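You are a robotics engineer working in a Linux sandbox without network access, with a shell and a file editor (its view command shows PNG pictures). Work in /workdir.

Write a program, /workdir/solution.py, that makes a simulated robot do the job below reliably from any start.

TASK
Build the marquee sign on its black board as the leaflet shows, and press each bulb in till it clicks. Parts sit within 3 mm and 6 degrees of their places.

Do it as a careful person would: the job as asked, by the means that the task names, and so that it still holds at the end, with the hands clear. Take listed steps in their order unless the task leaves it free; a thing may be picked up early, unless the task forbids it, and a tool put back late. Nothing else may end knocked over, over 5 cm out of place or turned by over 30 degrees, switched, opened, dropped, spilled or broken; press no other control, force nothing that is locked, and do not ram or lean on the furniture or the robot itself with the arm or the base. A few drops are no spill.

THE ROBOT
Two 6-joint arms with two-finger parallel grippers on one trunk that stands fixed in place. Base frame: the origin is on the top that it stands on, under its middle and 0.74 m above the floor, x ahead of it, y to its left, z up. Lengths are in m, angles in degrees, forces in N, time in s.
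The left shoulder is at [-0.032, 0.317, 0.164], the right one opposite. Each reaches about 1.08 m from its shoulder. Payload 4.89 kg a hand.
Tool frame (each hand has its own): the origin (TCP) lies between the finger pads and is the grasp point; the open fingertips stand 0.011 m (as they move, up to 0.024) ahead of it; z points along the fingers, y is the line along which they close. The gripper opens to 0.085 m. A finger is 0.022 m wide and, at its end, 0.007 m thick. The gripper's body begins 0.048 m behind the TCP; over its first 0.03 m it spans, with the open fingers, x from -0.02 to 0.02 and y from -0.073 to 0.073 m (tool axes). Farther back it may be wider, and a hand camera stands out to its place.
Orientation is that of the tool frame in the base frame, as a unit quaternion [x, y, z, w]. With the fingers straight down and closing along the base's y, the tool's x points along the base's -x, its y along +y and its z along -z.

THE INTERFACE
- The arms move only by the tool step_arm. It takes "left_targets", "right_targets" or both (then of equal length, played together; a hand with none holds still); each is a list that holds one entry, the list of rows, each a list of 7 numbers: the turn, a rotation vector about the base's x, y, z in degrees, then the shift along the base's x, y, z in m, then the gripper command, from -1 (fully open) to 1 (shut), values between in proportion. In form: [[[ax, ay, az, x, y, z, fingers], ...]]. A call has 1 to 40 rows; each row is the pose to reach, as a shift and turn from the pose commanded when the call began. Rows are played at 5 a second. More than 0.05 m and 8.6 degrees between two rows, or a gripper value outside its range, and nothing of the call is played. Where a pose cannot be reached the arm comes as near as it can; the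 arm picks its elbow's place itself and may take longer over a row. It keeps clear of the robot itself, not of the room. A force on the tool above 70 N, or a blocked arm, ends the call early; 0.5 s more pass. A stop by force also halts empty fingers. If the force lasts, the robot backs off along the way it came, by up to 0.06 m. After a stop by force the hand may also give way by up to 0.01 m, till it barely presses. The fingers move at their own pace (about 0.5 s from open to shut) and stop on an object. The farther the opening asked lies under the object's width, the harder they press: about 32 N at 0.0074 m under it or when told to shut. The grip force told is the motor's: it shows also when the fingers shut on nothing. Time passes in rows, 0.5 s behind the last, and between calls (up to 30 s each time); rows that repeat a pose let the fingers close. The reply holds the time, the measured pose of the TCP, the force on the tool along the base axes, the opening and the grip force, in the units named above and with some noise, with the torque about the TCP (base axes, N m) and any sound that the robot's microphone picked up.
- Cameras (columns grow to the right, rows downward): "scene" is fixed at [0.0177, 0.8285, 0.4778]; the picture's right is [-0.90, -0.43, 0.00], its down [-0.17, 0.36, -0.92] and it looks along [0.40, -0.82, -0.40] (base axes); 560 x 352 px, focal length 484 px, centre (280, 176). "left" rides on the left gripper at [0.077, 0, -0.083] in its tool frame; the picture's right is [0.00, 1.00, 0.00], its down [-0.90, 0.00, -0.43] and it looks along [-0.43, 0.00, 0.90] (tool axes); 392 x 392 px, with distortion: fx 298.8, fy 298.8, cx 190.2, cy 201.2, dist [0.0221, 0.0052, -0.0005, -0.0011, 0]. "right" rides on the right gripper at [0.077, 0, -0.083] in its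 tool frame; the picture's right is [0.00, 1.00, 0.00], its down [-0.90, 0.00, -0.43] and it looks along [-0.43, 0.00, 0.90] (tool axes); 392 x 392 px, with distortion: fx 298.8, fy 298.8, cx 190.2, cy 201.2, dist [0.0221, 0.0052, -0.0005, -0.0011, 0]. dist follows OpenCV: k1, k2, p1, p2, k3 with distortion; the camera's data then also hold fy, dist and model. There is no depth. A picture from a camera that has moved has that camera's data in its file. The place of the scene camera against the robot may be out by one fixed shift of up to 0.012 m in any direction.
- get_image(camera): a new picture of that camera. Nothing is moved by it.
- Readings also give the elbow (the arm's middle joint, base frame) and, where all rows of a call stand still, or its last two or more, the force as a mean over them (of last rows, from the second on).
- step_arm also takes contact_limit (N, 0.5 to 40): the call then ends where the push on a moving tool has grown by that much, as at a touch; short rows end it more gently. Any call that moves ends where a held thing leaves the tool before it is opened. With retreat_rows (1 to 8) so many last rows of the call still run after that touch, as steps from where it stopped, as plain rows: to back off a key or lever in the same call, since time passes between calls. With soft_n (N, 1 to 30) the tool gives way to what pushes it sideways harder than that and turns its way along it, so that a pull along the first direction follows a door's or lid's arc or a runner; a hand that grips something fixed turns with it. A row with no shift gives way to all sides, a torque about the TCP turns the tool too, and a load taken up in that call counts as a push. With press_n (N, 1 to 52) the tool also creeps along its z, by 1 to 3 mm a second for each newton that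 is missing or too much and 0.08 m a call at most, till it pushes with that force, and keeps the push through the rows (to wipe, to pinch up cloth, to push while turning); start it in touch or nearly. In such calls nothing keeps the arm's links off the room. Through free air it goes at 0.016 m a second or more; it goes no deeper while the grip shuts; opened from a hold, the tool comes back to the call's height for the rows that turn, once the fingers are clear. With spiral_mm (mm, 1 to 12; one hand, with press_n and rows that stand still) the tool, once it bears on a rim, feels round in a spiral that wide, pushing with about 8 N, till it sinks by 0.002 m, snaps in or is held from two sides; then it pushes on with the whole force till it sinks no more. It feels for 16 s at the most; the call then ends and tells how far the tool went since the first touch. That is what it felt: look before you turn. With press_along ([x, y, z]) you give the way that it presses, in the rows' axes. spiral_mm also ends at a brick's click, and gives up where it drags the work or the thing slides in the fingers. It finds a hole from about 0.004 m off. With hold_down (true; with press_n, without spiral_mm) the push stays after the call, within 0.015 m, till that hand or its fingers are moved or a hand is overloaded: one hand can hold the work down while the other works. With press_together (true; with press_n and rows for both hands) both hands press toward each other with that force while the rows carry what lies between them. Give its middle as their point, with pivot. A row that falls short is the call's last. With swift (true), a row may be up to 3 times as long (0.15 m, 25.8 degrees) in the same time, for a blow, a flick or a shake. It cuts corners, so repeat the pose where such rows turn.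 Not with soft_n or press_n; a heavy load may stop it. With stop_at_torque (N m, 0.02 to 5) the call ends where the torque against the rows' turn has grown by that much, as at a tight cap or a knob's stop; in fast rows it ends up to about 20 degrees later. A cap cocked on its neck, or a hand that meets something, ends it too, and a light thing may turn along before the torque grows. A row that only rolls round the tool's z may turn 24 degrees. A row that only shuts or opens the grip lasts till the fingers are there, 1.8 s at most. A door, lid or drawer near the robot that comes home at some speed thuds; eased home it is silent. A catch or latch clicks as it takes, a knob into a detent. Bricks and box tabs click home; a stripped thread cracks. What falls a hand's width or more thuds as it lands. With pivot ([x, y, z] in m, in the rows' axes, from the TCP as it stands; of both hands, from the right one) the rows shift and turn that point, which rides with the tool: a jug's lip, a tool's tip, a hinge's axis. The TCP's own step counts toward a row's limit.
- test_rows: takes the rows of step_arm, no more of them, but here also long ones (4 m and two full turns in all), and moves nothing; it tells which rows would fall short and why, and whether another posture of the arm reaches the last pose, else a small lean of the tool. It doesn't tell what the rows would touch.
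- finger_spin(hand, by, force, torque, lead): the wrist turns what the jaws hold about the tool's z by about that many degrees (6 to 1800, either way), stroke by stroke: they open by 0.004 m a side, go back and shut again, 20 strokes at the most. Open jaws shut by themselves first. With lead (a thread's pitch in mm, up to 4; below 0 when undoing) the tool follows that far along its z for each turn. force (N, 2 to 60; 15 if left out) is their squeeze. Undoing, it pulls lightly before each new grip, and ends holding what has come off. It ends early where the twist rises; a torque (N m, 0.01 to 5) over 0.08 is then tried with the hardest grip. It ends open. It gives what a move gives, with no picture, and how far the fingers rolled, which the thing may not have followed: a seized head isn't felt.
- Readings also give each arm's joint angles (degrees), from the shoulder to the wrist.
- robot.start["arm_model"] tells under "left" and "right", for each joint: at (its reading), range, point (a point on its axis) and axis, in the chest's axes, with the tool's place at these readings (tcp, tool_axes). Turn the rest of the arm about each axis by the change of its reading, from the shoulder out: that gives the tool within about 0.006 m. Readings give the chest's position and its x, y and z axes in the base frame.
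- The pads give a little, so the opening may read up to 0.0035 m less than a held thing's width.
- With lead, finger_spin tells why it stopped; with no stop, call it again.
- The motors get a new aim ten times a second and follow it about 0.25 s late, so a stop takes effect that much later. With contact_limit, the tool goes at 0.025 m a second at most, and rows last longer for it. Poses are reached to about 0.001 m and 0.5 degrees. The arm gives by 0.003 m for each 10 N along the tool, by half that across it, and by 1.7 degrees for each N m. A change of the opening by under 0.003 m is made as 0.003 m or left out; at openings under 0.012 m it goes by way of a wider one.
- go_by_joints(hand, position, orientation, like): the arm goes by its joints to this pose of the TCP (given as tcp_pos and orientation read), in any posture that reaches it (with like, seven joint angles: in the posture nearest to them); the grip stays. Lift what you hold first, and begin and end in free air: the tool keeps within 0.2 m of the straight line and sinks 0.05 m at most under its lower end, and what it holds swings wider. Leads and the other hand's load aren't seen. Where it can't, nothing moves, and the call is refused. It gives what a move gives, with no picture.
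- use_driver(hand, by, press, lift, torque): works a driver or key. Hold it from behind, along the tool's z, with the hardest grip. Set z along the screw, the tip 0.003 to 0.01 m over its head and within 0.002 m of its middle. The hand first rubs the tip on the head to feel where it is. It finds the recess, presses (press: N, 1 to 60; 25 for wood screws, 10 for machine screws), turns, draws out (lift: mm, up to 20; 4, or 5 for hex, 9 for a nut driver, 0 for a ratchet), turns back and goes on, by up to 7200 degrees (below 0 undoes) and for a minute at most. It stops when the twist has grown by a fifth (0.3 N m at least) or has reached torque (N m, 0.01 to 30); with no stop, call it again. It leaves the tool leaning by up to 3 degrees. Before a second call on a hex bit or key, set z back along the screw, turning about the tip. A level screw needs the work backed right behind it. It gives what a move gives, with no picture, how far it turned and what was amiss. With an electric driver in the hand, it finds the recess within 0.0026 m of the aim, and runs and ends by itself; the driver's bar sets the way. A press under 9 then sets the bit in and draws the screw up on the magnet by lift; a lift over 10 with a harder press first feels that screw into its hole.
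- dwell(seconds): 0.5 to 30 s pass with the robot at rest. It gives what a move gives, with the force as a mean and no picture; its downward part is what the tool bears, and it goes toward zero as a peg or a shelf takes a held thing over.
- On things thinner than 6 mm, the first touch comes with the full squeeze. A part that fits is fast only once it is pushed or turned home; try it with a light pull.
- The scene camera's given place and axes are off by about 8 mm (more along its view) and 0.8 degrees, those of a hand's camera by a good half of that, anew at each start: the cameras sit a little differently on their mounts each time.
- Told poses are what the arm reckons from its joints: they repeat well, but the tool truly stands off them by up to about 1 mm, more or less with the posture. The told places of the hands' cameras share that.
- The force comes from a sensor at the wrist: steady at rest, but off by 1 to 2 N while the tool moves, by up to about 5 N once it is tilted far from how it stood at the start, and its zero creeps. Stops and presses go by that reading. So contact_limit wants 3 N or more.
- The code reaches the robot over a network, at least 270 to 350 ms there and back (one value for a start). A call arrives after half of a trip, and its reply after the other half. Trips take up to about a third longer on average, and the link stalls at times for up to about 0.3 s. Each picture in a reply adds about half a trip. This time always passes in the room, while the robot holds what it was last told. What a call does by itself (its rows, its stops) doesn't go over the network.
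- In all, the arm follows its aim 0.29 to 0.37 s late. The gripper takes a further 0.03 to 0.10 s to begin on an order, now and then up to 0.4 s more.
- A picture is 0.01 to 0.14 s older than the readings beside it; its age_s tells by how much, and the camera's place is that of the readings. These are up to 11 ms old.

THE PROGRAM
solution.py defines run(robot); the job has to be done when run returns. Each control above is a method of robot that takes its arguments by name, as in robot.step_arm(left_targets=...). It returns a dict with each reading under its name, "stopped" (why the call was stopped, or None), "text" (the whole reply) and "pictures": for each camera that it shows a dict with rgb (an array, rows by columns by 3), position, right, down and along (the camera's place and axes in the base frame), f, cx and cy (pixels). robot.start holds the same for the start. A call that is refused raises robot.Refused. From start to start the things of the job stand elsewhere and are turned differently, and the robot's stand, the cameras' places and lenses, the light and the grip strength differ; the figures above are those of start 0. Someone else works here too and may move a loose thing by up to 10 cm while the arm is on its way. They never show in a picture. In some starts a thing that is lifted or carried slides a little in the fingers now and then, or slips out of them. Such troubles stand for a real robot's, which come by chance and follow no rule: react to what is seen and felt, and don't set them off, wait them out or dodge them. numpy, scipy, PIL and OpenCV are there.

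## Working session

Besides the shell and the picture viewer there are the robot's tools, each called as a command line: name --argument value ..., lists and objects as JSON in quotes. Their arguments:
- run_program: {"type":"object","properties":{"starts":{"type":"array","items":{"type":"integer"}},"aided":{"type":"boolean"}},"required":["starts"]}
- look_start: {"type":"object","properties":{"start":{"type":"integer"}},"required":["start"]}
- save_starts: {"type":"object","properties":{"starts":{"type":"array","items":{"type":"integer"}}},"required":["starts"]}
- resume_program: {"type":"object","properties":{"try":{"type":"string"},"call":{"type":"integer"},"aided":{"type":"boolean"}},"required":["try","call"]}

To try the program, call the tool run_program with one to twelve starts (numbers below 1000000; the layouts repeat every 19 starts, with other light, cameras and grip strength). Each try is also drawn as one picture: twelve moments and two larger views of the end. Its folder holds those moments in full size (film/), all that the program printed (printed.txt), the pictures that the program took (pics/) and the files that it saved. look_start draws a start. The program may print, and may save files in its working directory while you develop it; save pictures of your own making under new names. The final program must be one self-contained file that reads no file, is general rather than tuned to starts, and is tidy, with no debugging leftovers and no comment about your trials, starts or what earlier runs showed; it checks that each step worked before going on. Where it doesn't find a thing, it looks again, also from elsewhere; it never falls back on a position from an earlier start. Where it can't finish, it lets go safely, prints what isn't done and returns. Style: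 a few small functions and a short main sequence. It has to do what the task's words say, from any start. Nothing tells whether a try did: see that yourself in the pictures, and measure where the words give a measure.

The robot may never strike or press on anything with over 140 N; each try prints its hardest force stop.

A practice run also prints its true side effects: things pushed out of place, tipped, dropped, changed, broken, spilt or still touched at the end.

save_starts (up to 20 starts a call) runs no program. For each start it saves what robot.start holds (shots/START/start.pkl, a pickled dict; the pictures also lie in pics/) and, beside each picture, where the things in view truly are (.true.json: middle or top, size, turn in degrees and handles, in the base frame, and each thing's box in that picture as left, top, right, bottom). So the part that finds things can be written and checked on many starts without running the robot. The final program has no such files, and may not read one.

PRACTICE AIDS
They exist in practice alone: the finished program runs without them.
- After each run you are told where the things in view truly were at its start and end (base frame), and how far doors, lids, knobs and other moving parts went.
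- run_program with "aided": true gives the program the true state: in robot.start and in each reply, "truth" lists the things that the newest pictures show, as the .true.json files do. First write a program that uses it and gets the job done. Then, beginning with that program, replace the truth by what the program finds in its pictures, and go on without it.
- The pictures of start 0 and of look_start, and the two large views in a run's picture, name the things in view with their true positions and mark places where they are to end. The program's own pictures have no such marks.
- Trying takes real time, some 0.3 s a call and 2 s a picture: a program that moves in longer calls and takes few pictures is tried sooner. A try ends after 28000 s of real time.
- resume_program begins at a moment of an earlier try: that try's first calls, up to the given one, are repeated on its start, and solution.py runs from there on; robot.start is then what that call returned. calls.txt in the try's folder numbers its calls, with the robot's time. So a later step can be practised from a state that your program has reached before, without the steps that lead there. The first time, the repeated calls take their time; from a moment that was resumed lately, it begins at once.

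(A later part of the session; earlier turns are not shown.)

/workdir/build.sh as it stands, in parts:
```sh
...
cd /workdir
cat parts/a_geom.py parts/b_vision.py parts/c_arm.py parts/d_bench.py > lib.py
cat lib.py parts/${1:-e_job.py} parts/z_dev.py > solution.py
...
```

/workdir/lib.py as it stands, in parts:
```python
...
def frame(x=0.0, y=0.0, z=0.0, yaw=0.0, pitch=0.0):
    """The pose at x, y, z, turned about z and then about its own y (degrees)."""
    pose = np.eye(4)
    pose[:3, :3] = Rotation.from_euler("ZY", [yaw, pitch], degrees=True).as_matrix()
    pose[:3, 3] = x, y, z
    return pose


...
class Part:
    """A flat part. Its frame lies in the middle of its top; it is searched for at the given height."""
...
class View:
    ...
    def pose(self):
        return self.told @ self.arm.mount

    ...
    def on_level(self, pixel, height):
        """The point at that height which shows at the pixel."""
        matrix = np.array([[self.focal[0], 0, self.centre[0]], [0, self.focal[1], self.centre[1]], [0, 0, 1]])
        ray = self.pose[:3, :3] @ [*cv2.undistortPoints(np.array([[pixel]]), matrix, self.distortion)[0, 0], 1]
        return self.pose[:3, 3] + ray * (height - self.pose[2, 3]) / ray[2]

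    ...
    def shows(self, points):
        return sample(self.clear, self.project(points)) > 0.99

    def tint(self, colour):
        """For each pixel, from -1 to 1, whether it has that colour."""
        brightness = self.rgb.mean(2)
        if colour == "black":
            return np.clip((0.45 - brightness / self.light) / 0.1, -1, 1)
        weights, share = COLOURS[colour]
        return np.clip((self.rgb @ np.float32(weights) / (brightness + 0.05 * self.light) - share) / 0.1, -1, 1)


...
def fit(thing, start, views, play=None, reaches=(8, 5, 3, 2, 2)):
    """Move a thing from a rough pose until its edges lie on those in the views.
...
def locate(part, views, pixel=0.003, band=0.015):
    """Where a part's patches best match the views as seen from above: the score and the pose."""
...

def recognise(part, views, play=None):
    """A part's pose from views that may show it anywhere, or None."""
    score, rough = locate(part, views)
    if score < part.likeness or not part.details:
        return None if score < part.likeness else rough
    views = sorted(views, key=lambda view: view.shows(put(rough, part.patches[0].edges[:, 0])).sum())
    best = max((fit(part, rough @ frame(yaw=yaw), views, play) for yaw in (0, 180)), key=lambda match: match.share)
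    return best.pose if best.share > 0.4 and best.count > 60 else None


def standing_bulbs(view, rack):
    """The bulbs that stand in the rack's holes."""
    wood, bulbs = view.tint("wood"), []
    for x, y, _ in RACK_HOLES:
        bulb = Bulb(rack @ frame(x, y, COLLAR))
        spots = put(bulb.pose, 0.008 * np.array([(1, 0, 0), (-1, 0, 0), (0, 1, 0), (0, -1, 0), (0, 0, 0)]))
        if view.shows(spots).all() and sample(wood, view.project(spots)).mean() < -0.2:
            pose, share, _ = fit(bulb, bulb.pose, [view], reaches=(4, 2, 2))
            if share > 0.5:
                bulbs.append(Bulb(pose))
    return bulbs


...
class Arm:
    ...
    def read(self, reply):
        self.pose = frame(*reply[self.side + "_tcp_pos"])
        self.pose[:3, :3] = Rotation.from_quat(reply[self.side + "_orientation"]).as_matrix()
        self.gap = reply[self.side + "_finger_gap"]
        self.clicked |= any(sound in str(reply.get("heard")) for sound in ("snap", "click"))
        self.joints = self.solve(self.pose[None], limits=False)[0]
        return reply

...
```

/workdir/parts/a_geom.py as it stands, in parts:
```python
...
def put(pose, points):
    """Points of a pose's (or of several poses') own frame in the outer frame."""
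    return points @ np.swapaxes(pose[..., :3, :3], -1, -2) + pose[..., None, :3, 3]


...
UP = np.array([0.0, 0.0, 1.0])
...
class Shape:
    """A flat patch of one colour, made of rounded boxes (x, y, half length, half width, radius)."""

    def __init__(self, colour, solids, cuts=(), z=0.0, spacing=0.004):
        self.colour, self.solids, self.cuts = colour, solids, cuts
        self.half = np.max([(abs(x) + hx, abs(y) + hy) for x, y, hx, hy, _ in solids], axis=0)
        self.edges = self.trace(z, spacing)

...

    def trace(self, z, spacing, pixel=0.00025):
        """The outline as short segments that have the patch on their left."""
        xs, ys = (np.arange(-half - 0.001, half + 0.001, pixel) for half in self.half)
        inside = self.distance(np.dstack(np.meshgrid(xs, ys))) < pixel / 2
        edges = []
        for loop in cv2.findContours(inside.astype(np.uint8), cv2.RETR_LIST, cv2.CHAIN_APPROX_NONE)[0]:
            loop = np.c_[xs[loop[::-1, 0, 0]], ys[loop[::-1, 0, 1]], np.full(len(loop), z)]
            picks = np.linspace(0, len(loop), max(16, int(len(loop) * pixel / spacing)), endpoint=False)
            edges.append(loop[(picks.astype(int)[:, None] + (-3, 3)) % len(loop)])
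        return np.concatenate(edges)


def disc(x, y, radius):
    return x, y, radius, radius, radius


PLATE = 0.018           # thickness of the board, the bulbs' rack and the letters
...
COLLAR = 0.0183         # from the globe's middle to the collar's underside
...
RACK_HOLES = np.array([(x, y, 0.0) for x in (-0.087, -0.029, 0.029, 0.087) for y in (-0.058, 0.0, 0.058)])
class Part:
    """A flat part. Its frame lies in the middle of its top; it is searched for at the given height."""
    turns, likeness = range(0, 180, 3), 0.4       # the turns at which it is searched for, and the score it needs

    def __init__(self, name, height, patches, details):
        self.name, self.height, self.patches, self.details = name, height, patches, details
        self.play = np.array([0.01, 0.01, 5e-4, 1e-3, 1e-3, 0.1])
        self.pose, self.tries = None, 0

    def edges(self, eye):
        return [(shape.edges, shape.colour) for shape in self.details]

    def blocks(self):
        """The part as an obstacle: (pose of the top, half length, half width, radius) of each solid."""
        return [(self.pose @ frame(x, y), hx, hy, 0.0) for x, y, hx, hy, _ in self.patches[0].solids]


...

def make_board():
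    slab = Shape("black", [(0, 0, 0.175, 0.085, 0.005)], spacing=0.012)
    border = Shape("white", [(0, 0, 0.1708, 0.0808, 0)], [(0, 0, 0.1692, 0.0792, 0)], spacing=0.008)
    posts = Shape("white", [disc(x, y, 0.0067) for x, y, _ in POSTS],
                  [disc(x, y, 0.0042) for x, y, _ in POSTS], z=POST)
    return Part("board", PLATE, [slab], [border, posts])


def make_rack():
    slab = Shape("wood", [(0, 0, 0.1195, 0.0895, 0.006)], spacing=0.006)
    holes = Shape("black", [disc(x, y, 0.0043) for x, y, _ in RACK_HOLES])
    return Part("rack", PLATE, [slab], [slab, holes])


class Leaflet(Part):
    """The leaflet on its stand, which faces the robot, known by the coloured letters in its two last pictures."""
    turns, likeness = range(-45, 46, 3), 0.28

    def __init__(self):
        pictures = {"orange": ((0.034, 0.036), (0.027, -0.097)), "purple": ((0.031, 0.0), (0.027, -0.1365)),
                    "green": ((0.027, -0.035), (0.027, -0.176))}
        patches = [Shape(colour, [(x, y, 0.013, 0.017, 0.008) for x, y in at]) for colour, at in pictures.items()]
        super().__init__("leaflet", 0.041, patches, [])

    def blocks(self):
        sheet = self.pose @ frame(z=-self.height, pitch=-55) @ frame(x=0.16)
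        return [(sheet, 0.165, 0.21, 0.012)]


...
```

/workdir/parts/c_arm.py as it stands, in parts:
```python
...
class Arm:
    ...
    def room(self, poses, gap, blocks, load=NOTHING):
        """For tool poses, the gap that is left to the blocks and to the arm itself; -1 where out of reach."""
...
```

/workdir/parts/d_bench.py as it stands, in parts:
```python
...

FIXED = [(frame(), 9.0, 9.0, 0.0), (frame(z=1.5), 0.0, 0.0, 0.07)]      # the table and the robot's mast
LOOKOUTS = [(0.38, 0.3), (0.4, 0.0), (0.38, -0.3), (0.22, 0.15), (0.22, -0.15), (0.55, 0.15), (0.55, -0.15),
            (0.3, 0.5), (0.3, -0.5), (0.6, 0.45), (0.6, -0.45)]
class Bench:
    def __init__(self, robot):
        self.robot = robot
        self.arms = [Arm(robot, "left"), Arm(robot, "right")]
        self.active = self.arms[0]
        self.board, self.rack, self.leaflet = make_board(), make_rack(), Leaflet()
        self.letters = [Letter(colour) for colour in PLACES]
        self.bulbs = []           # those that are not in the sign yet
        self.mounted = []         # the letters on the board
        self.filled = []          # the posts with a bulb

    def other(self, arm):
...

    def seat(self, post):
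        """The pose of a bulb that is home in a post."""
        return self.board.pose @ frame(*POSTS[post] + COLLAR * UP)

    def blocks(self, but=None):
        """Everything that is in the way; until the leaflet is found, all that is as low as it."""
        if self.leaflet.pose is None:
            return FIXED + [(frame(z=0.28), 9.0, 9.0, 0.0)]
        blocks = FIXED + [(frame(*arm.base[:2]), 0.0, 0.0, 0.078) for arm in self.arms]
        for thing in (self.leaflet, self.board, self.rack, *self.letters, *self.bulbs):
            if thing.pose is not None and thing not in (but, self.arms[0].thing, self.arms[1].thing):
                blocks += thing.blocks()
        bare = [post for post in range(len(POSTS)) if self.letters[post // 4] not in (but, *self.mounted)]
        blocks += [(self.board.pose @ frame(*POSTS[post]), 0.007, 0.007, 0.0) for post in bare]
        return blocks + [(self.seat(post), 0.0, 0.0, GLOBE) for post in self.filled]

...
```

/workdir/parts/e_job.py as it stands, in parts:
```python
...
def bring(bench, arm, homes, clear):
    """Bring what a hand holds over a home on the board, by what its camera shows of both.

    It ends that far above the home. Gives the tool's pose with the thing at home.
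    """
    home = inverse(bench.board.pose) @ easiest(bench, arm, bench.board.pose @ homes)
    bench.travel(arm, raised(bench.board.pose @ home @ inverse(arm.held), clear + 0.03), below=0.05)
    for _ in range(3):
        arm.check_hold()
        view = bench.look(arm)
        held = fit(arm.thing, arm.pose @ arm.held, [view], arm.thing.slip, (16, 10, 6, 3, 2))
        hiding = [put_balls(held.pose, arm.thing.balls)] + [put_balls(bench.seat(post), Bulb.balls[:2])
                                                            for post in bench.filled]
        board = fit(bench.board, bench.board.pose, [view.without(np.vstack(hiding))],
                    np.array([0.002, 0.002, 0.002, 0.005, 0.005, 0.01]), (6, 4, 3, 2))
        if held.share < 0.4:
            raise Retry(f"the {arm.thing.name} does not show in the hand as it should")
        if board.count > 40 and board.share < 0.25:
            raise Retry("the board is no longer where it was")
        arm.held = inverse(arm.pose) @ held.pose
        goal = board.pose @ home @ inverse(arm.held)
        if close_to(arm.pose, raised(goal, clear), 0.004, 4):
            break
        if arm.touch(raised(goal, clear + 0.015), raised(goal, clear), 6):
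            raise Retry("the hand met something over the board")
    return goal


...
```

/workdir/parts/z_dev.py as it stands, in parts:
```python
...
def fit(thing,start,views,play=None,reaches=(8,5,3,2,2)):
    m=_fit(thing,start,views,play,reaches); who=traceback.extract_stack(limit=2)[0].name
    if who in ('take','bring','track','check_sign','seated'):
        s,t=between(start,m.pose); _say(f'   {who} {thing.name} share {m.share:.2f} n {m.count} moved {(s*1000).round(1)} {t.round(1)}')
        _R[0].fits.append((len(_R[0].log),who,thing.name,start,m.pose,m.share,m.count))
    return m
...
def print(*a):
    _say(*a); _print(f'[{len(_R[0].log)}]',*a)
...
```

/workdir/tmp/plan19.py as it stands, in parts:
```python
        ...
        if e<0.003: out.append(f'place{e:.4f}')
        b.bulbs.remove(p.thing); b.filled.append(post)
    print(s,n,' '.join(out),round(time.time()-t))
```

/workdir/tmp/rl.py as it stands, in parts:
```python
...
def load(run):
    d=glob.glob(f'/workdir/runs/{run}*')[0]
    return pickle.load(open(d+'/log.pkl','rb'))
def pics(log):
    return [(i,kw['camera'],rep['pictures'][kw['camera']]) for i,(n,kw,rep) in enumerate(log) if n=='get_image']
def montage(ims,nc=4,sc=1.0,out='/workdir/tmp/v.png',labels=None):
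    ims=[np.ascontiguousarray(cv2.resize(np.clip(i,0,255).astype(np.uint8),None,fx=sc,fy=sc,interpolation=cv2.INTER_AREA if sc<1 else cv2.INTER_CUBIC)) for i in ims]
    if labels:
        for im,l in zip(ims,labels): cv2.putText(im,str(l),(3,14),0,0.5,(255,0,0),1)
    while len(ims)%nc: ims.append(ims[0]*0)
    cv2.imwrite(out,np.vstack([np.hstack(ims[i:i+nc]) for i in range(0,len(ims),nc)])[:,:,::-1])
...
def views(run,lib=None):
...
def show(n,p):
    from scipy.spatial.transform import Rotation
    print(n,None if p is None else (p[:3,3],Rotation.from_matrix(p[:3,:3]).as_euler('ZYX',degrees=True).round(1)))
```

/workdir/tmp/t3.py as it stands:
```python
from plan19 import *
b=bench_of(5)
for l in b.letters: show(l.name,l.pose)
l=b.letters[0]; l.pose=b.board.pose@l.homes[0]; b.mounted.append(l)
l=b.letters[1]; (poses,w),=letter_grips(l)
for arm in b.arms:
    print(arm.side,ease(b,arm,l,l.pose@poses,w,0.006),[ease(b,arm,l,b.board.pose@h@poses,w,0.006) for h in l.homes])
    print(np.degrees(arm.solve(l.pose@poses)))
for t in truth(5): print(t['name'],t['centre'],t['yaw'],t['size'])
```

View /workdir/tmp/v.png

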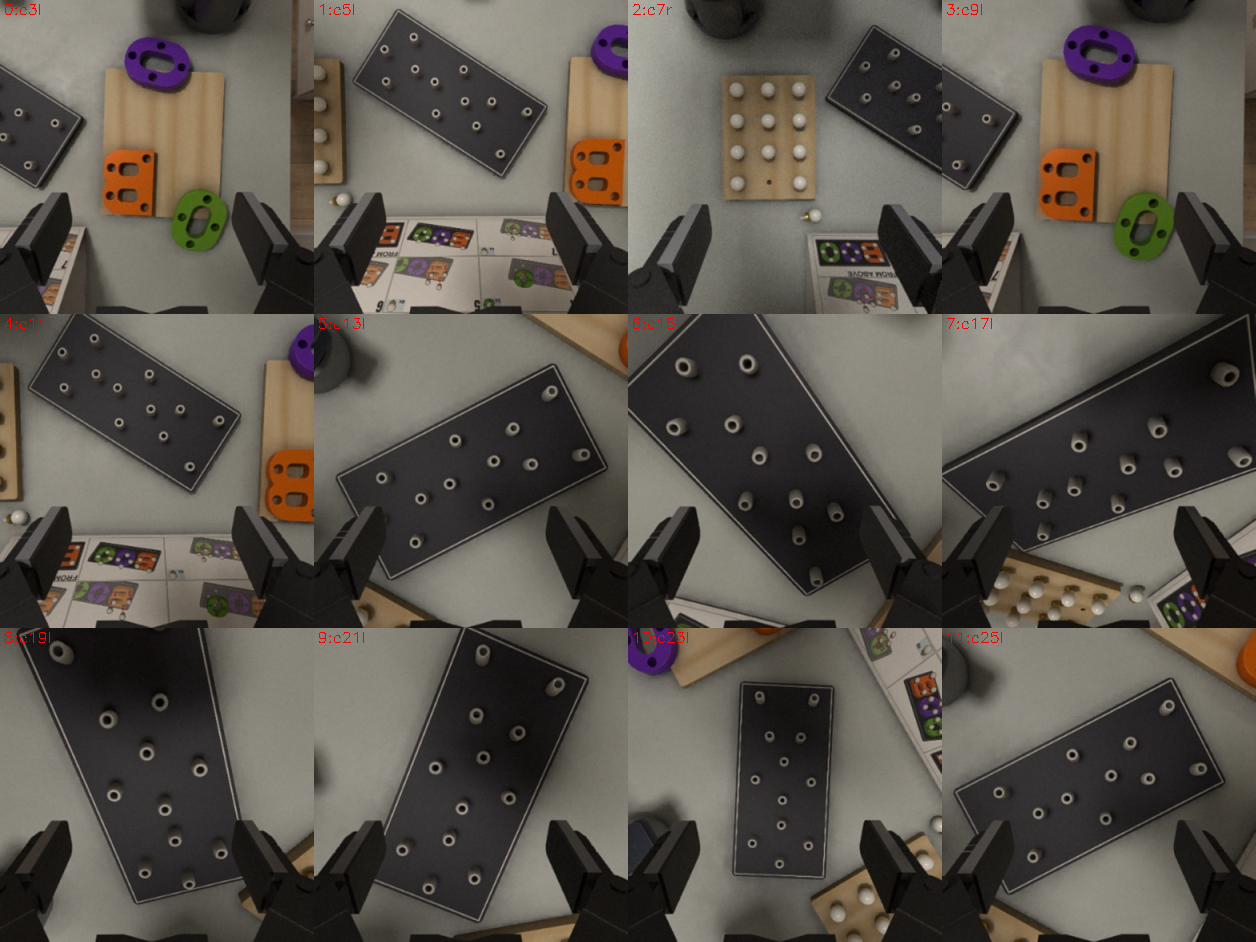

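```bash
cd /workdir/tmp && cat > t2.py <<'EOF'
from rl import *
from lib import *
b,V=views('006_start0')
play=np.array([0.01, 0.01, 0.01, 0.02, 0.02, 0.05])
posts=Part('p',0.037,[b.board.details[1]],[b.board.details[1]])
for i in range(3,12):
    s,p=locate(b.board,[V[i]]); p=p@frame(yaw=180); print(i,round(s,2),end=' ')
    for R in ((8,5,3,2,2),(16,12,8,5,3,2,2),(24,16,12,8,5,3,2)):
        t=time.time(); m=fit(b.board,p,[V[i]],play,R); print(f'{m.share:.2f}',end=' ')
    print(round(time.time()-t,3),end=' | ')
    ms=[fit(b.board,p@frame(*d),[V[i]],play,(12,8,5,3,2)) for d in [(0,0,0),*(0.01*np.eye(3)),*(-0.01*np.eye(3))]]
    print([round(float(m.share),2) for m in ms],end=' ')
    show('',max(ms,key=lambda m:m.share).pose)
montage([V[i].tint('black')[...,None].repeat(3,2)*127+128 for i in (5,6,7,8)],4,0.8)
EOF
python3 t2.py
```

```text
3 0.19 0.45 0.92 0.93 0.04 | [0.93, 0.93, 0.28, 0.93, 0.46, 0.93, 0.47]  (array([ 0.2702, -0.0292,  0.0126]), array([-122.5,   -0.2,   -0.3]))
4 0.45 0.97 0.97 0.97 0.038 | [0.97, 0.97, 0.96, 0.97, 0.97, 0.97, 0.97]  (array([ 0.2698, -0.0301,  0.0118]), array([-122.6,   -0.2,   -0.3]))
5 0.43 0.92 0.92 0.93 0.034 | [0.93, 0.92, 0.93, 0.92, 0.92, 0.92, 0.92]  (array([ 0.2739, -0.0226,  0.0097]), array([-122.6,    0.2,   -0.6]))
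6 0.35 0.32 0.90 0.89 0.05 | [0.45, 0.89, 0.45, 0.33, 0.32, 0.26, 0.43]  (array([ 0.2745, -0.0306,  0.0076]), array([-122.6,   -0.5,   -0.5]))
7 0.34 0.30 0.40 0.92 0.035 | [0.33, 0.38, 0.33, 0.23, 0.27, 0.28, 0.29]  (array([ 0.2721, -0.0127,  0.0186]), array([-122.5,    0.6,   -0.5]))
8 0.33 0.37 0.90 0.89 0.046 | [0.38, 0.89, 0.35, 0.89, 0.36, 0.36, 0.37]  (array([ 0.281 , -0.0257,  0.0078]), array([-122.7,    0.6,    0.1]))
9 0.42 0.88 0.88 0.87 0.038 | [0.88, 0.87, 0.87, 0.88, 0.46, 0.38, 0.88]  (array([ 0.2788, -0.0217,  0.0093]), array([-122.6,    0.4,   -0.3]))
10 0.53 0.92 0.92 0.92 0.047 | [0.92, 0.92, 0.92, 0.92, 0.92, 0.92, 0.92]  (array([ 0.282 , -0.0209,  0.0097]), array([-122.6,    0.4,   -0.1]))
11 0.43 0.94 0.94 0.94 0.03 | [0.93, 0.93, 0.94, 0.94, 0.93, 0.94, 0.94]  (array([ 0.2738, -0.0223,  0.01  ]), array([-122.6,    0.2,   -0.6]))
```

View /workdir/tmp/v.png

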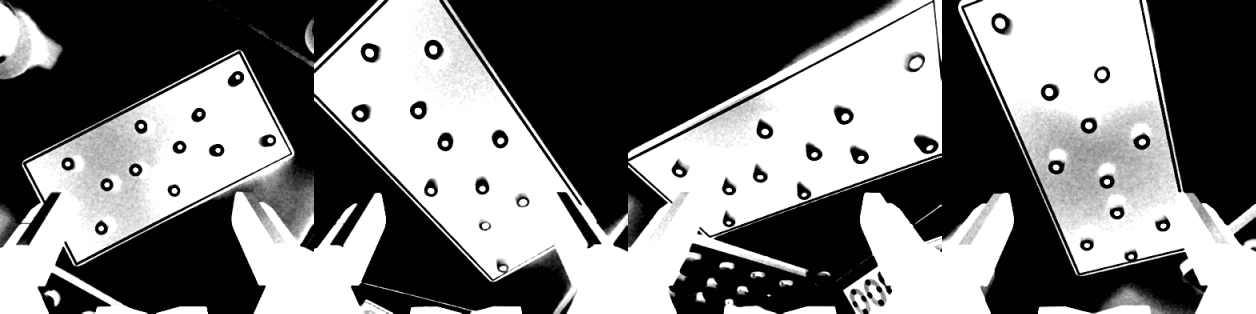

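```bash
cd /workdir/tmp && cat >> t3.py <<'EOF'
arm=b.arms[1]; T=l.pose@poses
for k,bl in enumerate(b.blocks(l)):
    r=arm.room(T,w+0.006,[bl])
    if r.min()<0.01: print(k,bl[0][:3,3],bl[1:],r)
EOF
python3 t3.py | tail -8
```

```text
globe bulb [0.488, -0.182, 0.011] -11.0 [0.026, 0.024, 0.043]
globe bulb [0.483, -0.272, 0.011] 170.0 [0.026, 0.024, 0.043]
globe bulb [0.38, -0.292, 0.027] -90.0 [0.026, 0.024, 0.043]
globe bulb [0.464, -0.08, 0.011] 1.0 [0.026, 0.024, 0.043]
globe bulb [0.496, -0.305, 0.011] -21.0 [0.026, 0.024, 0.043]
marquee leaflet [0.614, 0.068, 0.133] -88.0 [0.42, 0.193, 0.265]
marquee fittings board [0.351, -0.234, 0.009] -90.0 [0.179, 0.239, 0.018]
1 [0.  0.  1.5] (0.0, 0.0, 0.07) [-0.0486 -0.0486 -0.0171 -0.0171]
```

```bash
cd /workdir/tmp && python3 - <<'EOF'
from rl import *
st,log=load('005_start0'); P=pics(log)
import pickle
s5=pickle.load(open('../shots/5/start.pkl','rb'))
sc=cv2.resize(s5['pictures']['scene']['rgb'],(784,493))
a=np.hstack([P[8][2]['rgb'],P[9][2]['rgb']])
cv2.imwrite('v.png',np.vstack([sc,a])[:,:,::-1])
for k in (8,9): print({q:np.round(P[k][2][q],3) for q in ('position','right','down','along','f','cx','cy')})
EOF
ls ../runs/004_start11/ ../runs/004_start11/film | head -40
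```

```text
{'position': array([0.219, 0.149, 0.439]), 'right': array([0.004, 1.   , 0.003]), 'down': array([ 1.   , -0.004,  0.002]), 'along': array([ 0.002,  0.003, -1.   ]), 'f': np.float64(298.8), 'cx': np.float64(190.2), 'cy': np.float64(201.2)}
{'position': array([ 0.22 , -0.15 ,  0.439]), 'right': array([ 0.006,  1.   , -0.001]), 'down': array([ 1.   , -0.006,  0.   ]), 'along': array([ 0.   , -0.001, -1.   ]), 'f': np.float64(298.8), 'cx': np.float64(190.2), 'cy': np.float64(201.2)}
../runs/004_start11/:
calls.txt
film
film.png
pics
printed.txt
solution.py
views.pkl

../runs/004_start11/film:
00_0s.png
01_5s.png
02_17s.png
03_24s.png
04_31s.png
05_37s.png
06_49s.png
07_54s.png
08_60s.png
09_66s.png
10_83s.png
11_83s.png
```

View /workdir/tmp/v.png

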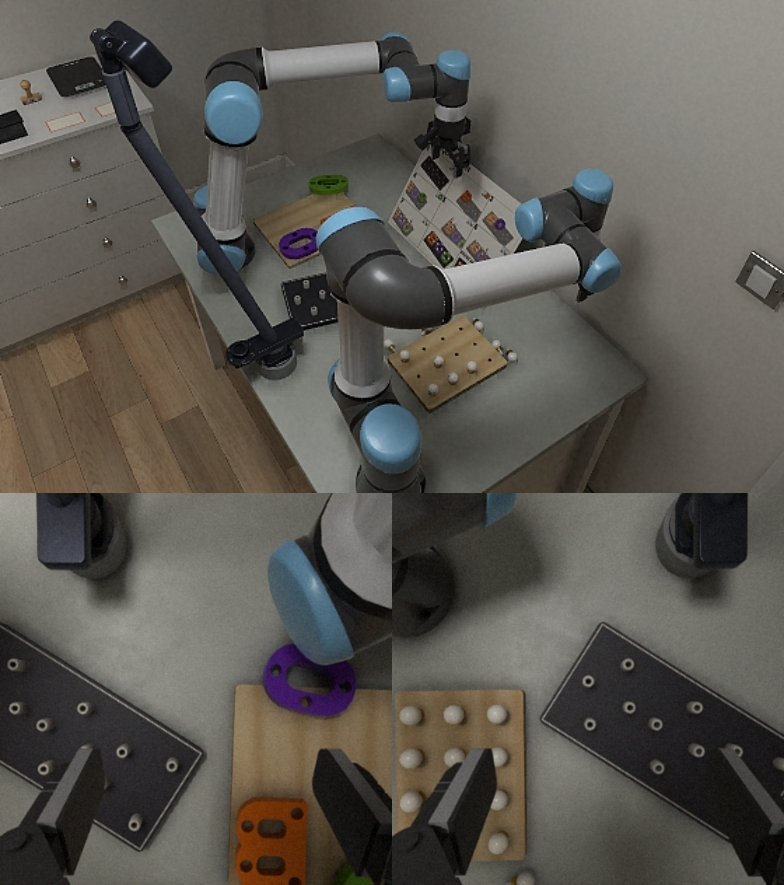

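View /workdir/runs/005_start0/film.png

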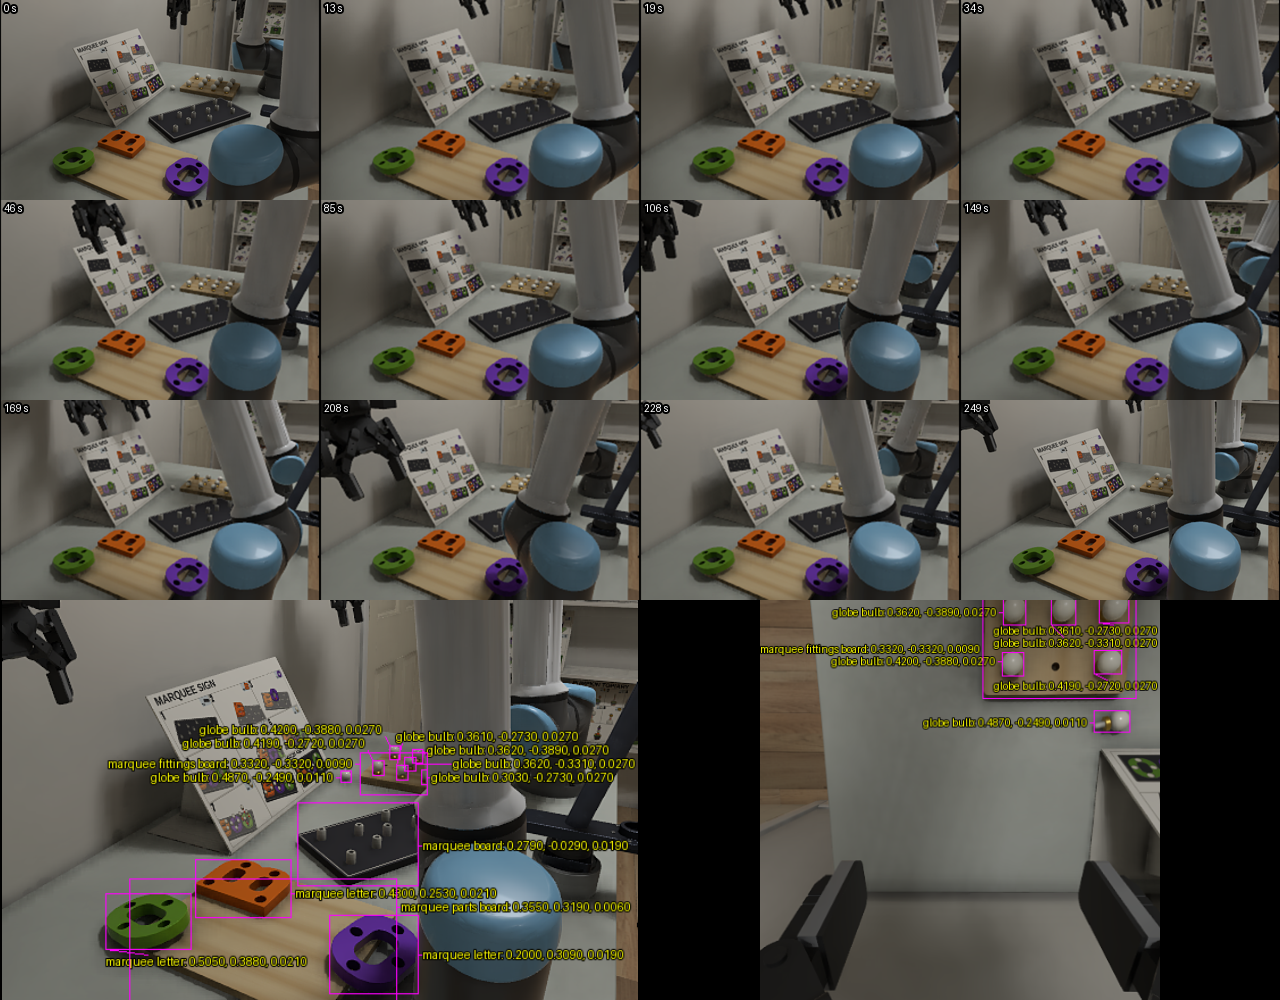

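```bash
cd /workdir/tmp && python3 - <<'EOF'
from rl import *
s5=pickle.load(open('../shots/5/start.pkl','rb')); p=s5['pictures']['scene']
def ray(p,u,v): return np.array(p['along'])+np.array(p['right'])*(u-p['cx'])/p['f']+np.array(p['down'])*(v-p['cy'])/p['f']
for uv in ((278,365),(272,335),(300,330),(230,355),(128,128),(105,40),(165,70)):
    r=ray(p,uv[0]/1.4,uv[1]/1.4); o=np.array(p['position']); print(uv,o+r*(0-o[1])/r[1])
for uv in ((645,382),(380,135),(153,215)):
    r=ray(p,uv[0]/1.4,uv[1]/1.4); o=np.array(p['position']); print('table',o+r*(0-o[2])/r[2])
b,V=views('005_start0')
for i,uv in ((10,(850-628,887-628)),(14,(700-628,1165-942)),(14,(845-628,1165-942)),(15,(1000-942,1172-942)),(15,(1100-942,1172-942))): print(V[i].on_level(np.array(uv)/0.8,0))
ims=[pickle.load(open(f'../shots/{s}/start.pkl','rb'))['pictures']['scene']['rgb'] for s in range(19)]
montage(ims,4,0.6,labels=range(19))
EOF
```

```text
(278, 365) [-0.0082  0.     -0.0226]
(272, 335) [-0.0079  0.      0.0991]
(300, 330) [ 0.0634 -0.      0.0683]
(230, 355) [-0.1148  0.      0.1   ]
(128, 128) [-0.171   0.      0.7524]
(105, 40) [-0.1628  0.      0.9021]
(165, 70) [-0.0908  0.      0.8305]
table [ 0.7044 -0.5427 -0.    ]
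table [0.7097 0.6549 0.    ]
table [-0.0858  0.6844  0.    ]
[0.7263 0.2772 0.    ]
[0.7263 0.2951 0.    ]
[0.7255 0.576  0.    ]
[ 0.741  -0.6331  0.    ]
[ 0.7413 -0.4388  0.    ]
```

View /workdir/tmp/v.png

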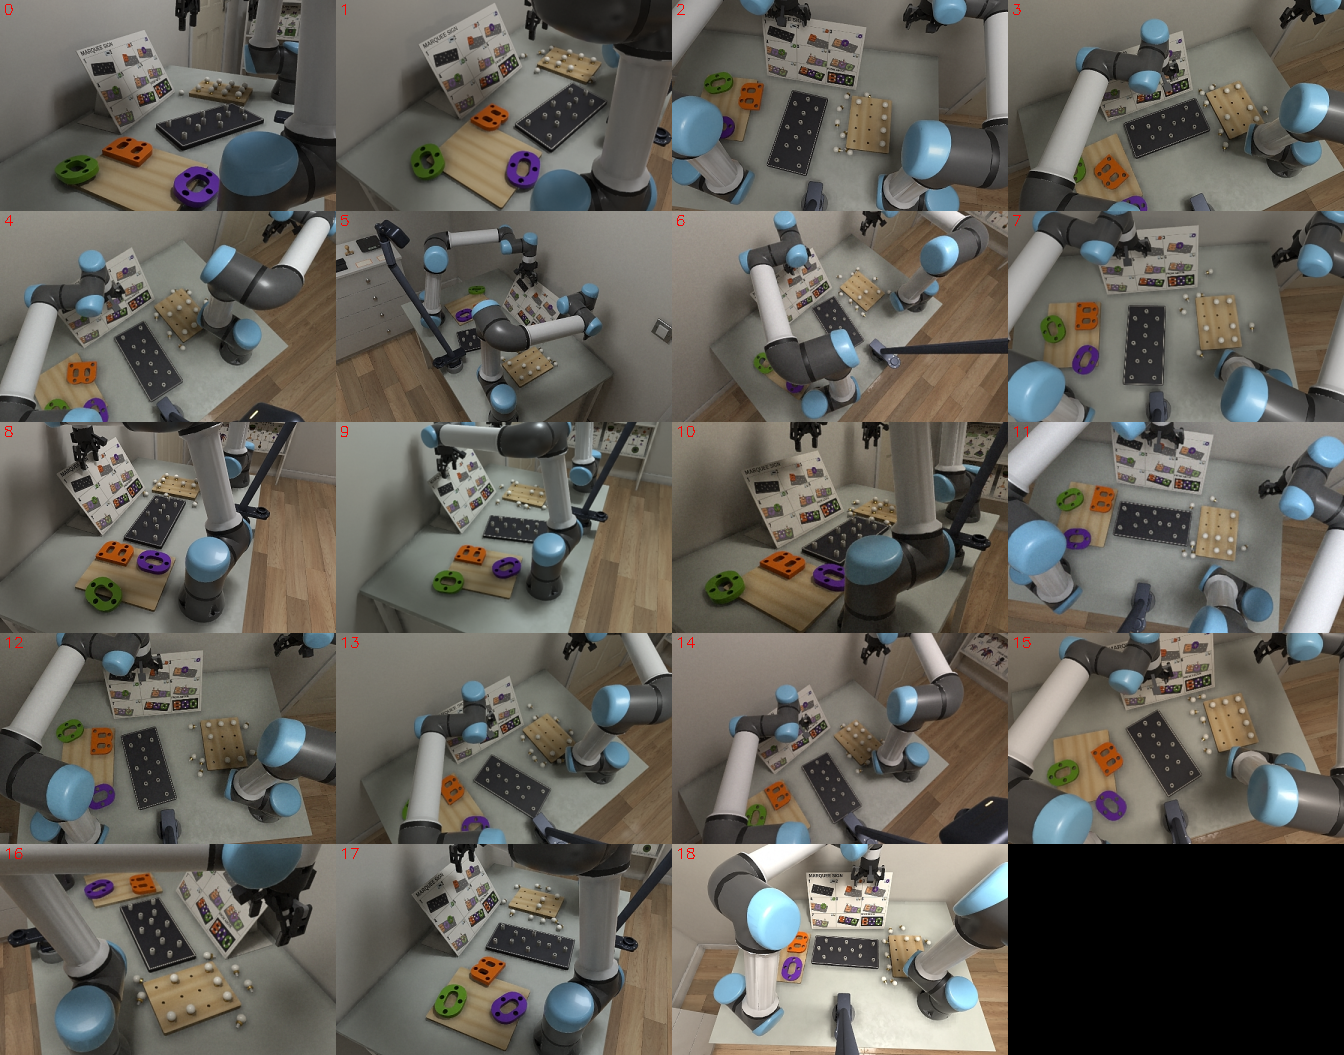

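```bash
cd /workdir && python3 - <<'EOF'
p='parts/a_geom.py'; s=open(p).read()
a=s.index('def make_board'); b=s.index('class Leaflet')
s=s[:a]+'''class Board(Part):
    """The black board, known by the white line round it and by those posts that have no bulb yet."""

    def __init__(self):
        border = Shape("white", [(0, 0, 0.1708, 0.0808, 0)], [(0, 0, 0.1692, 0.0792, 0)], spacing=0.008)
        super().__init__("board", PLATE, [Shape("black", [(0, 0, 0.175, 0.085, 0.005)])], [border])
        self.rim = Shape("white", [disc(0, 0, 0.0067)], [disc(0, 0, 0.0042)])
        self.filled = []

    def edges(self, eye):
        return super().edges(eye) + [(self.rim.edges + POSTS[post], "white")
                                     for post in range(len(POSTS)) if post not in self.filled]

    def seat(self, post):
        """The pose of a bulb that is home in a post."""
        return self.pose @ frame(*POSTS[post] + COLLAR * UP)


class Rack(Part):
    """The wooden plate on and round which the bulbs stand and lie."""

    def __init__(self):
        slab = Shape("wood", [(0, 0, 0.1195, 0.0895, 0.006)], spacing=0.006)
        holes = Shape("black", [disc(x, y, 0.0043) for x, y, _ in RACK_HOLES])
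        super().__init__("rack", PLATE, [slab], [slab, holes])


'''+s[b:]
s=s.replace('''    turns, likeness = range(0, 180, 3), 0.4       # the turns at which it is searched for, and the score it needs
''','''    turns = range(0, 180, 3)      # at which it is searched for
''')
s=s.replace('''    turns, likeness = range(-45, 46, 3), 0.28
''','''    turns = range(-45, 46, 3)
''')
s=s.replace('''        return [(sheet, 0.165, 0.21, 0.012)]''','''        return [(sheet, 0.165, 0.21, 0.012), (frame(self.pose[0, 3] + 0.19, pitch=-90), 9.0, 9.0, 0.0)]''')
s=s.replace('''    def blocks(self):
        sheet =''','''    def blocks(self):
        """The sloping sheet, and the wall behind its stand."""
        sheet =''')
s=s.replace("def __init__(self, colour, solids, cuts=(), z=0.0, spacing=0.004):","def __init__(self, colour, solids, cuts=(), spacing=0.004):").replace("self.trace(z, spacing)","self.trace(spacing)").replace("def trace(self, z, spacing,","def trace(self, spacing,").replace("np.full(len(loop), z)]","np.zeros(len(loop))]")
open(p,'w').write(s)

p='parts/b_vision.py'; s=open(p).read()
a=s.index('def recognise'); b=s.index('def standing_bulbs')
s=s[:a]+'''def recognise(part, views, play=None):
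    """A part's pose from views that may show it anywhere, or None. Of two like turns, the last known counts."""
    score, rough = locate(part, views)
    if score < 0.28 or not part.details:
        return rough if score >= 0.28 else None
    view = max(views, key=lambda view: view.shows(put(rough, part.patches[0].edges[:, 0])).sum())
    matches = [fit(part, rough @ frame(yaw=yaw), [view], play, (24, 16, 12, 8, 5, 3, 2)[first:])
               for yaw in (0, 180) for first in (0, 1, 3)]
    last = np.zeros(3) if part.pose is None else part.pose[:3, 0]
    best = max(matches, key=lambda match: match.share + 0.04 * match.pose[:3, 0] @ last)
    return best.pose if best.share > 0.5 and best.count > 60 else None


'''+s[b:]
s=s.replace("(0.45 - brightness / self.light) / 0.1","(0.52 - brightness / self.light) / 0.12")
open(p,'w').write(s)

p='parts/d_bench.py'; s=open(p).read()
s=s.replace('''FIXED = [(frame(), 9.0, 9.0, 0.0), (frame(z=1.5), 0.0, 0.0, 0.07)]      # the table and the robot's mast
''','''# The table, and the foot and the leaning pole of the robot's mast.
FIXED = [(frame(), 9.0, 9.0, 0.0), (frame(-0.03, 0, 0.1), 0.08, 0.03, 0.02), (frame(-0.17, 0, 0.75, 0, -15), 0, 0, 0.03)]
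''')
s=s.replace("make_board(), make_rack(), Leaflet()","Board(), Rack(), Leaflet()")
s=s.replace('''        self.filled = []          # the posts with a bulb
''','')
a=s.index('    def seat(self'); b=s.index('    def blocks(self'); s=s[:a]+s[b:]
s=s.replace('self.seat(post)','self.board.seat(post)').replace('self.filled','self.board.filled')
s=s.replace('''until the leaflet is found, all that is as low as it."""
        if self.leaflet.pose is None:
            return FIXED + [(frame(z=0.28), 9.0, 9.0, 0.0)]''','''until the leaflet is found, all that is as low or as far as it."""
        if self.leaflet.pose is None:
            return FIXED + [(frame(z=0.28), 9.0, 9.0, 0.0), (frame(0.66, pitch=-90), 9.0, 9.0, 0.0)]''')
open(p,'w').write(s)
p='parts/e_job.py'; s=open(p).read()
s=s.replace('bench.seat(post)','bench.board.seat(post)').replace('bench.filled','bench.board.filled')
open(p,'w').write(s)
EOF
sed -i 's/b\.filled/b.board.filled/' tmp/plan19.py
echo 'cat lib.py parts/e_job.py > tmp/job.py' >> build.sh; ./build.sh; cd tmp; python3 plan19.py 5 9 10
```

```text
1176 solution.py
5 10 Ll5.9 Lr5.0 Ll5.9 Ul5.4 Ul5.4 Ul5.4 Ul5.4 Ul5.4 Sl4.6 Sl4.1 O42l3.4 STUCK [array([ 0.4864, -0.1905]), array([ 0.4845, -0.2635])] 11
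9 10 Ll5.8 Lr5.1 Ll5.9 Ul5.4 Ul5.4 Ul5.4 Ul5.4 Sr4.5 O8r5.2 O19r5.6 O26r5.7 O26r5.7 O42r5.5 7
10 10 Ll5.9 Lr5.0 Ll5.9 Ul5.4 Ul5.4 Ul5.4 Ul5.4 Ul5.4 Sr4.4 O26r5.5 STUCK [array([ 0.4872, -0.1677]), array([ 0.2919, -0.1294]), array([ 0.3605, -0.1233])] 11
```

run_program --starts '[0]' --aided true

```text
start 0: the program ran to its end; ended at 451 s after 154 calls; force stops 0; side effects: none; picture: runs/007_start0/film.png
truly, at the start (base frame, m): marquee board middle [0.279, -0.029, 0.019], turned -123.0 degrees; marquee letter middle [0.43, 0.253, 0.021], turned -92.0 degrees; marquee letter middle [0.2, 0.309, 0.019], turned -15.0 degrees; marquee letter middle [0.505, 0.388, 0.021], turned 72.0 degrees; globe bulb middle [0.245, -0.274, 0.027], turned -89.0 degrees; globe bulb middle [0.246, -0.332, 0.027], turned -89.0 degrees; globe bulb middle [0.246, -0.39, 0.027], turned -89.0 degrees; globe bulb middle [0.303, -0.273, 0.027], turned -89.0 degrees; globe bulb middle [0.304, -0.331, 0.027], turned -89.0 degrees; globe bulb middle [0.304, -0.389, 0.027], turned -89.0 degrees; globe bulb middle [0.361, -0.273, 0.027], turned -89.0 degrees; globe bulb middle [0.362, -0.331, 0.027], turned -89.0 degrees; globe bulb middle [0.362, -0.389, 0.027], turned -89.0 degrees; globe bulb middle [0.419, -0.272, 0.027], turned -89.0 degrees; globe bulb middle [0.487, -0.249, 0.011], turned -167.0 degrees; globe bulb middle [0.42, -0.388, 0.027], turned -89.0 degrees
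truly, at the end (base frame, m): marquee board middle [0.277, -0.023, 0.019], turned -124.0 degrees; marquee letter middle [0.339, 0.068, 0.026], turned -124.0 degrees; marquee letter middle [0.277, -0.023, 0.026], turned -124.0 degrees; globe bulb middle [0.303, -0.273, 0.027], turned -89.0 degrees; globe bulb middle [0.304, -0.331, 0.027], turned -89.0 degrees; globe bulb middle [0.361, -0.273, 0.027], turned -89.0 degrees; globe bulb middle [0.362, -0.331, 0.027], turned -89.0 degrees; globe bulb middle [0.362, -0.389, 0.027], turned -89.0 degrees; globe bulb middle [0.419, -0.272, 0.027], turned -89.0 degrees; globe bulb middle [0.487, -0.249, 0.011], turned -167.0 degrees; globe bulb middle [0.42, -0.388, 0.027], turned -89.0 degrees; marquee parts board middle [0.355, 0.319, 0.006], turned -92.0 degrees; marquee fittings board middle [0.332, -0.332, 0.009], turned -89.0 degrees
[38] Trying again: the orange letter has slipped out of the fingers
[62] Trying again: the orange letter has slipped out of the fingers
[152] Not done: 0 letters and 12 bulbs, because the rack is not to be found.
cpu 82 calls 154 pics 56
```

```bash
cd /workdir/tmp && cat ../runs/007_start0/trace.txt; python3 rl.py 007_start0 12 42 0.65 6
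```

```text
[8] find board [ 0.27   -0.0297  0.018 ] [-122.7    0.     0. ]
[8] find leaflet [ 0.506 -0.042  0.041] [0. 0. 0.]
[17] cal right [-0.0064  0.0014 -0.0038] [-0.  -0.2  0.3] board [ 0.2786 -0.0301  0.018 ] [-122.7    0.     0. ]
[26] cal left [-0.      0.0052 -0.0083] [ 0.1  0.1 -0.5] board [ 0.2783 -0.0287  0.018 ] [-122.7    0.     0. ]
[26] find leaflet [ 0.518 -0.045  0.041] [0. 0. 0.]
[31] find rack [ 0.3337 -0.3213  0.018 ] [-179.3    0.     0. ]
[31] find orange letter [0.4283 0.2534 0.0323] [-92.8   2.5  -1.5]
[31] find purple letter [0.196  0.309  0.0251] [-14.9 -11.    2.5]
[31] find green letter [0.5058 0.3881 0.0267] [-107.2   -2.2  -11.2]
[33]    track orange letter share 0.78 n 218 moved [ 1.  -0.4 -3.1] [-1.5 -1.4  0.3]
[33] take orange letter left ease 0.0059 w 0.0236 sp 0.012 at [0.4293 0.253  0.0292] [-92.5   1.1   0. ] known 1
[35]    take orange letter share 0.70 n 167 moved [-0.2  0.   0.4] [-0.7  0.4  0.1]
[38]    stop: stopped in row 2 (left hand): the held thing left the tool; the commanded pose is now the  | heard None
[38] Trying again: the orange letter has slipped out of the fingers
[38] recover 
[40]    track board share 0.91 n 608 moved [ 0.3 -0.   0.1] [ 0. -0. -0.]
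[42]    track rack share 0.27 n 329 moved [-1.5  1.6  1.1] [-0. -0.  0.]
[53] find rack [ 0.3346 -0.3297  0.018 ] [-179.9    0.     0. ]
[55]    track rack share 0.46 n 320 moved [-2.4 -2.8  1.5] [0.  0.  0.4]
[57]    track orange letter share 0.78 n 218 moved [-1.6 -4.1 -0.5] [ 0.6  0.1 -1.6]
[57] take orange letter left ease 0.0059 w 0.0236 sp 0.012 at [0.4272 0.249  0.0295] [-94.1   0.5  -0.1] known 12
[59]    take orange letter share 0.82 n 149 moved [-0.3  0.2  0. ] [-0.5 -0.2 -0. ]
[62]    stop: stopped in row 2 (left hand): the held thing left the tool; the commanded pose is now the  | heard None
[62] Trying again: the orange letter has slipped out of the fingers
[62] recover 
[64]    track board share 0.94 n 633 moved [-0.3 -0.  -0. ] [-0.  0. -0.]
[66]    track rack share 0.46 n 321 moved [ 0.1 -0.2  1.5] [0. 0. 0.]
[68]    track orange letter share 0.79 n 218 moved [ 0.9  4.4 -0.9] [ 0.3 -0.  -1.3]
[68] take orange letter right ease 0.0056 w 0.0236 sp 0.012 at [0.4273 0.2535 0.0291] [-95.4   0.3   0. ] known 12
[72]    take orange letter share 0.58 n 158 moved [ 0.2 -0.4 -0.4] [ 0.6 -0.   0.2]
[77]    bring orange letter share 0.73 n 111 moved [-0.7 -0.8  1.2] [-0.7  0.3  0.2]
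[77]    bring board share 0.97 n 62 moved [ 0.3 -0.9  0. ] [-0.1 -0.1 -0.1]
[79]    bring orange letter share 0.74 n 111 moved [ 0.1 -0.3  0. ] [-0.1  0.2  0. ]
[79]    bring board share 1.00 n 50 moved [ 0.3 -0.8  0. ] [-0.  -0.1 -0.1]
[80] let_go [0.3385 0.063  0.0347] [-123.2   -0.1    0. ] gap 0.0248
[84]    track orange letter share 0.66 n 218 moved [0.7 0.1 1.3] [-0.3  0.3  0.1]
[84]    track board share 0.97 n 440 moved [ 0.9 -1.   0.3] [-0.  0.  0.]
[87]    track purple letter share 0.98 n 191 moved [ 2.7 -0.6  1.4] [-0.2 -0.7 -0.1]
[87] take purple letter right ease 0.0052 w 0.0275 sp 0.012 at [0.1987 0.3084 0.0265] [-15.1 -11.8   2.5] known 12
[90]    take purple letter share 0.70 n 161 moved [-0.4  0.1 -0. ] [-0.1  0.6 -0.2]
[95]    bring purple letter share 0.81 n 99 moved [ 0.8 -1.3  0.8] [ 0.4 -0.2  0.4]
[95]    bring board share 0.96 n 192 moved [-0.1  0.2  0.7] [ 0.2  0.1 -0. ]
[97]    bring purple letter share 0.86 n 99 moved [-0.2 -0.2  0.3] [ 0.1  0.  -0. ]
[97]    bring board share 0.90 n 106 moved [0.  0.1 0.5] [ 0.   0.1 -0. ]
[98] let_go [ 0.279  -0.0301  0.0348] [-122.6   -0.1   -0.3] gap 0.0288
[102]    track purple letter share 0.97 n 191 moved [-0.5  0.1 -0.9] [ 0.2 -0.6  0.3]
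[102]    track board share 0.99 n 491 moved [ 0.  -0.4  0.3] [-0.  0. -0.]
[104]    track green letter share 0.92 n 191 moved [ 1.  -1.7  1.2] [-0.7 -0.4 -0.3]
[104] take green letter left ease 0.0054 w 0.0275 sp 0.012 at [0.5068 0.3863 0.0278] [-107.6   -2.8  -10.6] known 12
[108]    take green letter share 0.76 n 159 moved [-0.2  0.5 -0.8] [-0.7 -1.1  0.3]
[114]    bring green letter share 0.88 n 101 moved [0.2 0.5 1.7] [-0.5 -0.9 -0.1]
[114]    bring board share 1.00 n 37 moved [-0.5  1.6 -0. ] [ 0. -0.  0.]
[116]    bring green letter share 0.91 n 100 moved [-0.3  0.  -0. ] [-0.2 -0.  -0.1]
[116]    bring board share 1.00 n 34 moved [-0.8  1.6 -0. ] [ 0.  -0.   0.1]
[117]    stop: stopped in row 7 (left hand): the force on the tool changed by as much as was asked; the c | heard None
[118] let_go [ 0.2157 -0.112   0.0318] [55.8  0.3 -0.4] gap 0.0288
[122]    track green letter share 0.99 n 191 moved [-0.7 -1.1  1.5] [ 1.5 -0.7  0.2]
[122]    track board share 0.17 n 399 moved [-1.3 -1.1 -1.1] [ 0.   0.  -0.6]
[124] find board [ 0.2766 -0.0226  0.018 ] [-123.9    0.     0. ]
[124] set_bulb 0
[126]    track rack share 0.36 n 219 moved [1.1 0.9 0.9] [-0.  -0.  -0.1]
[152] Not done: 0 letters and 12 bulbs, because the rack is not to be found.
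```

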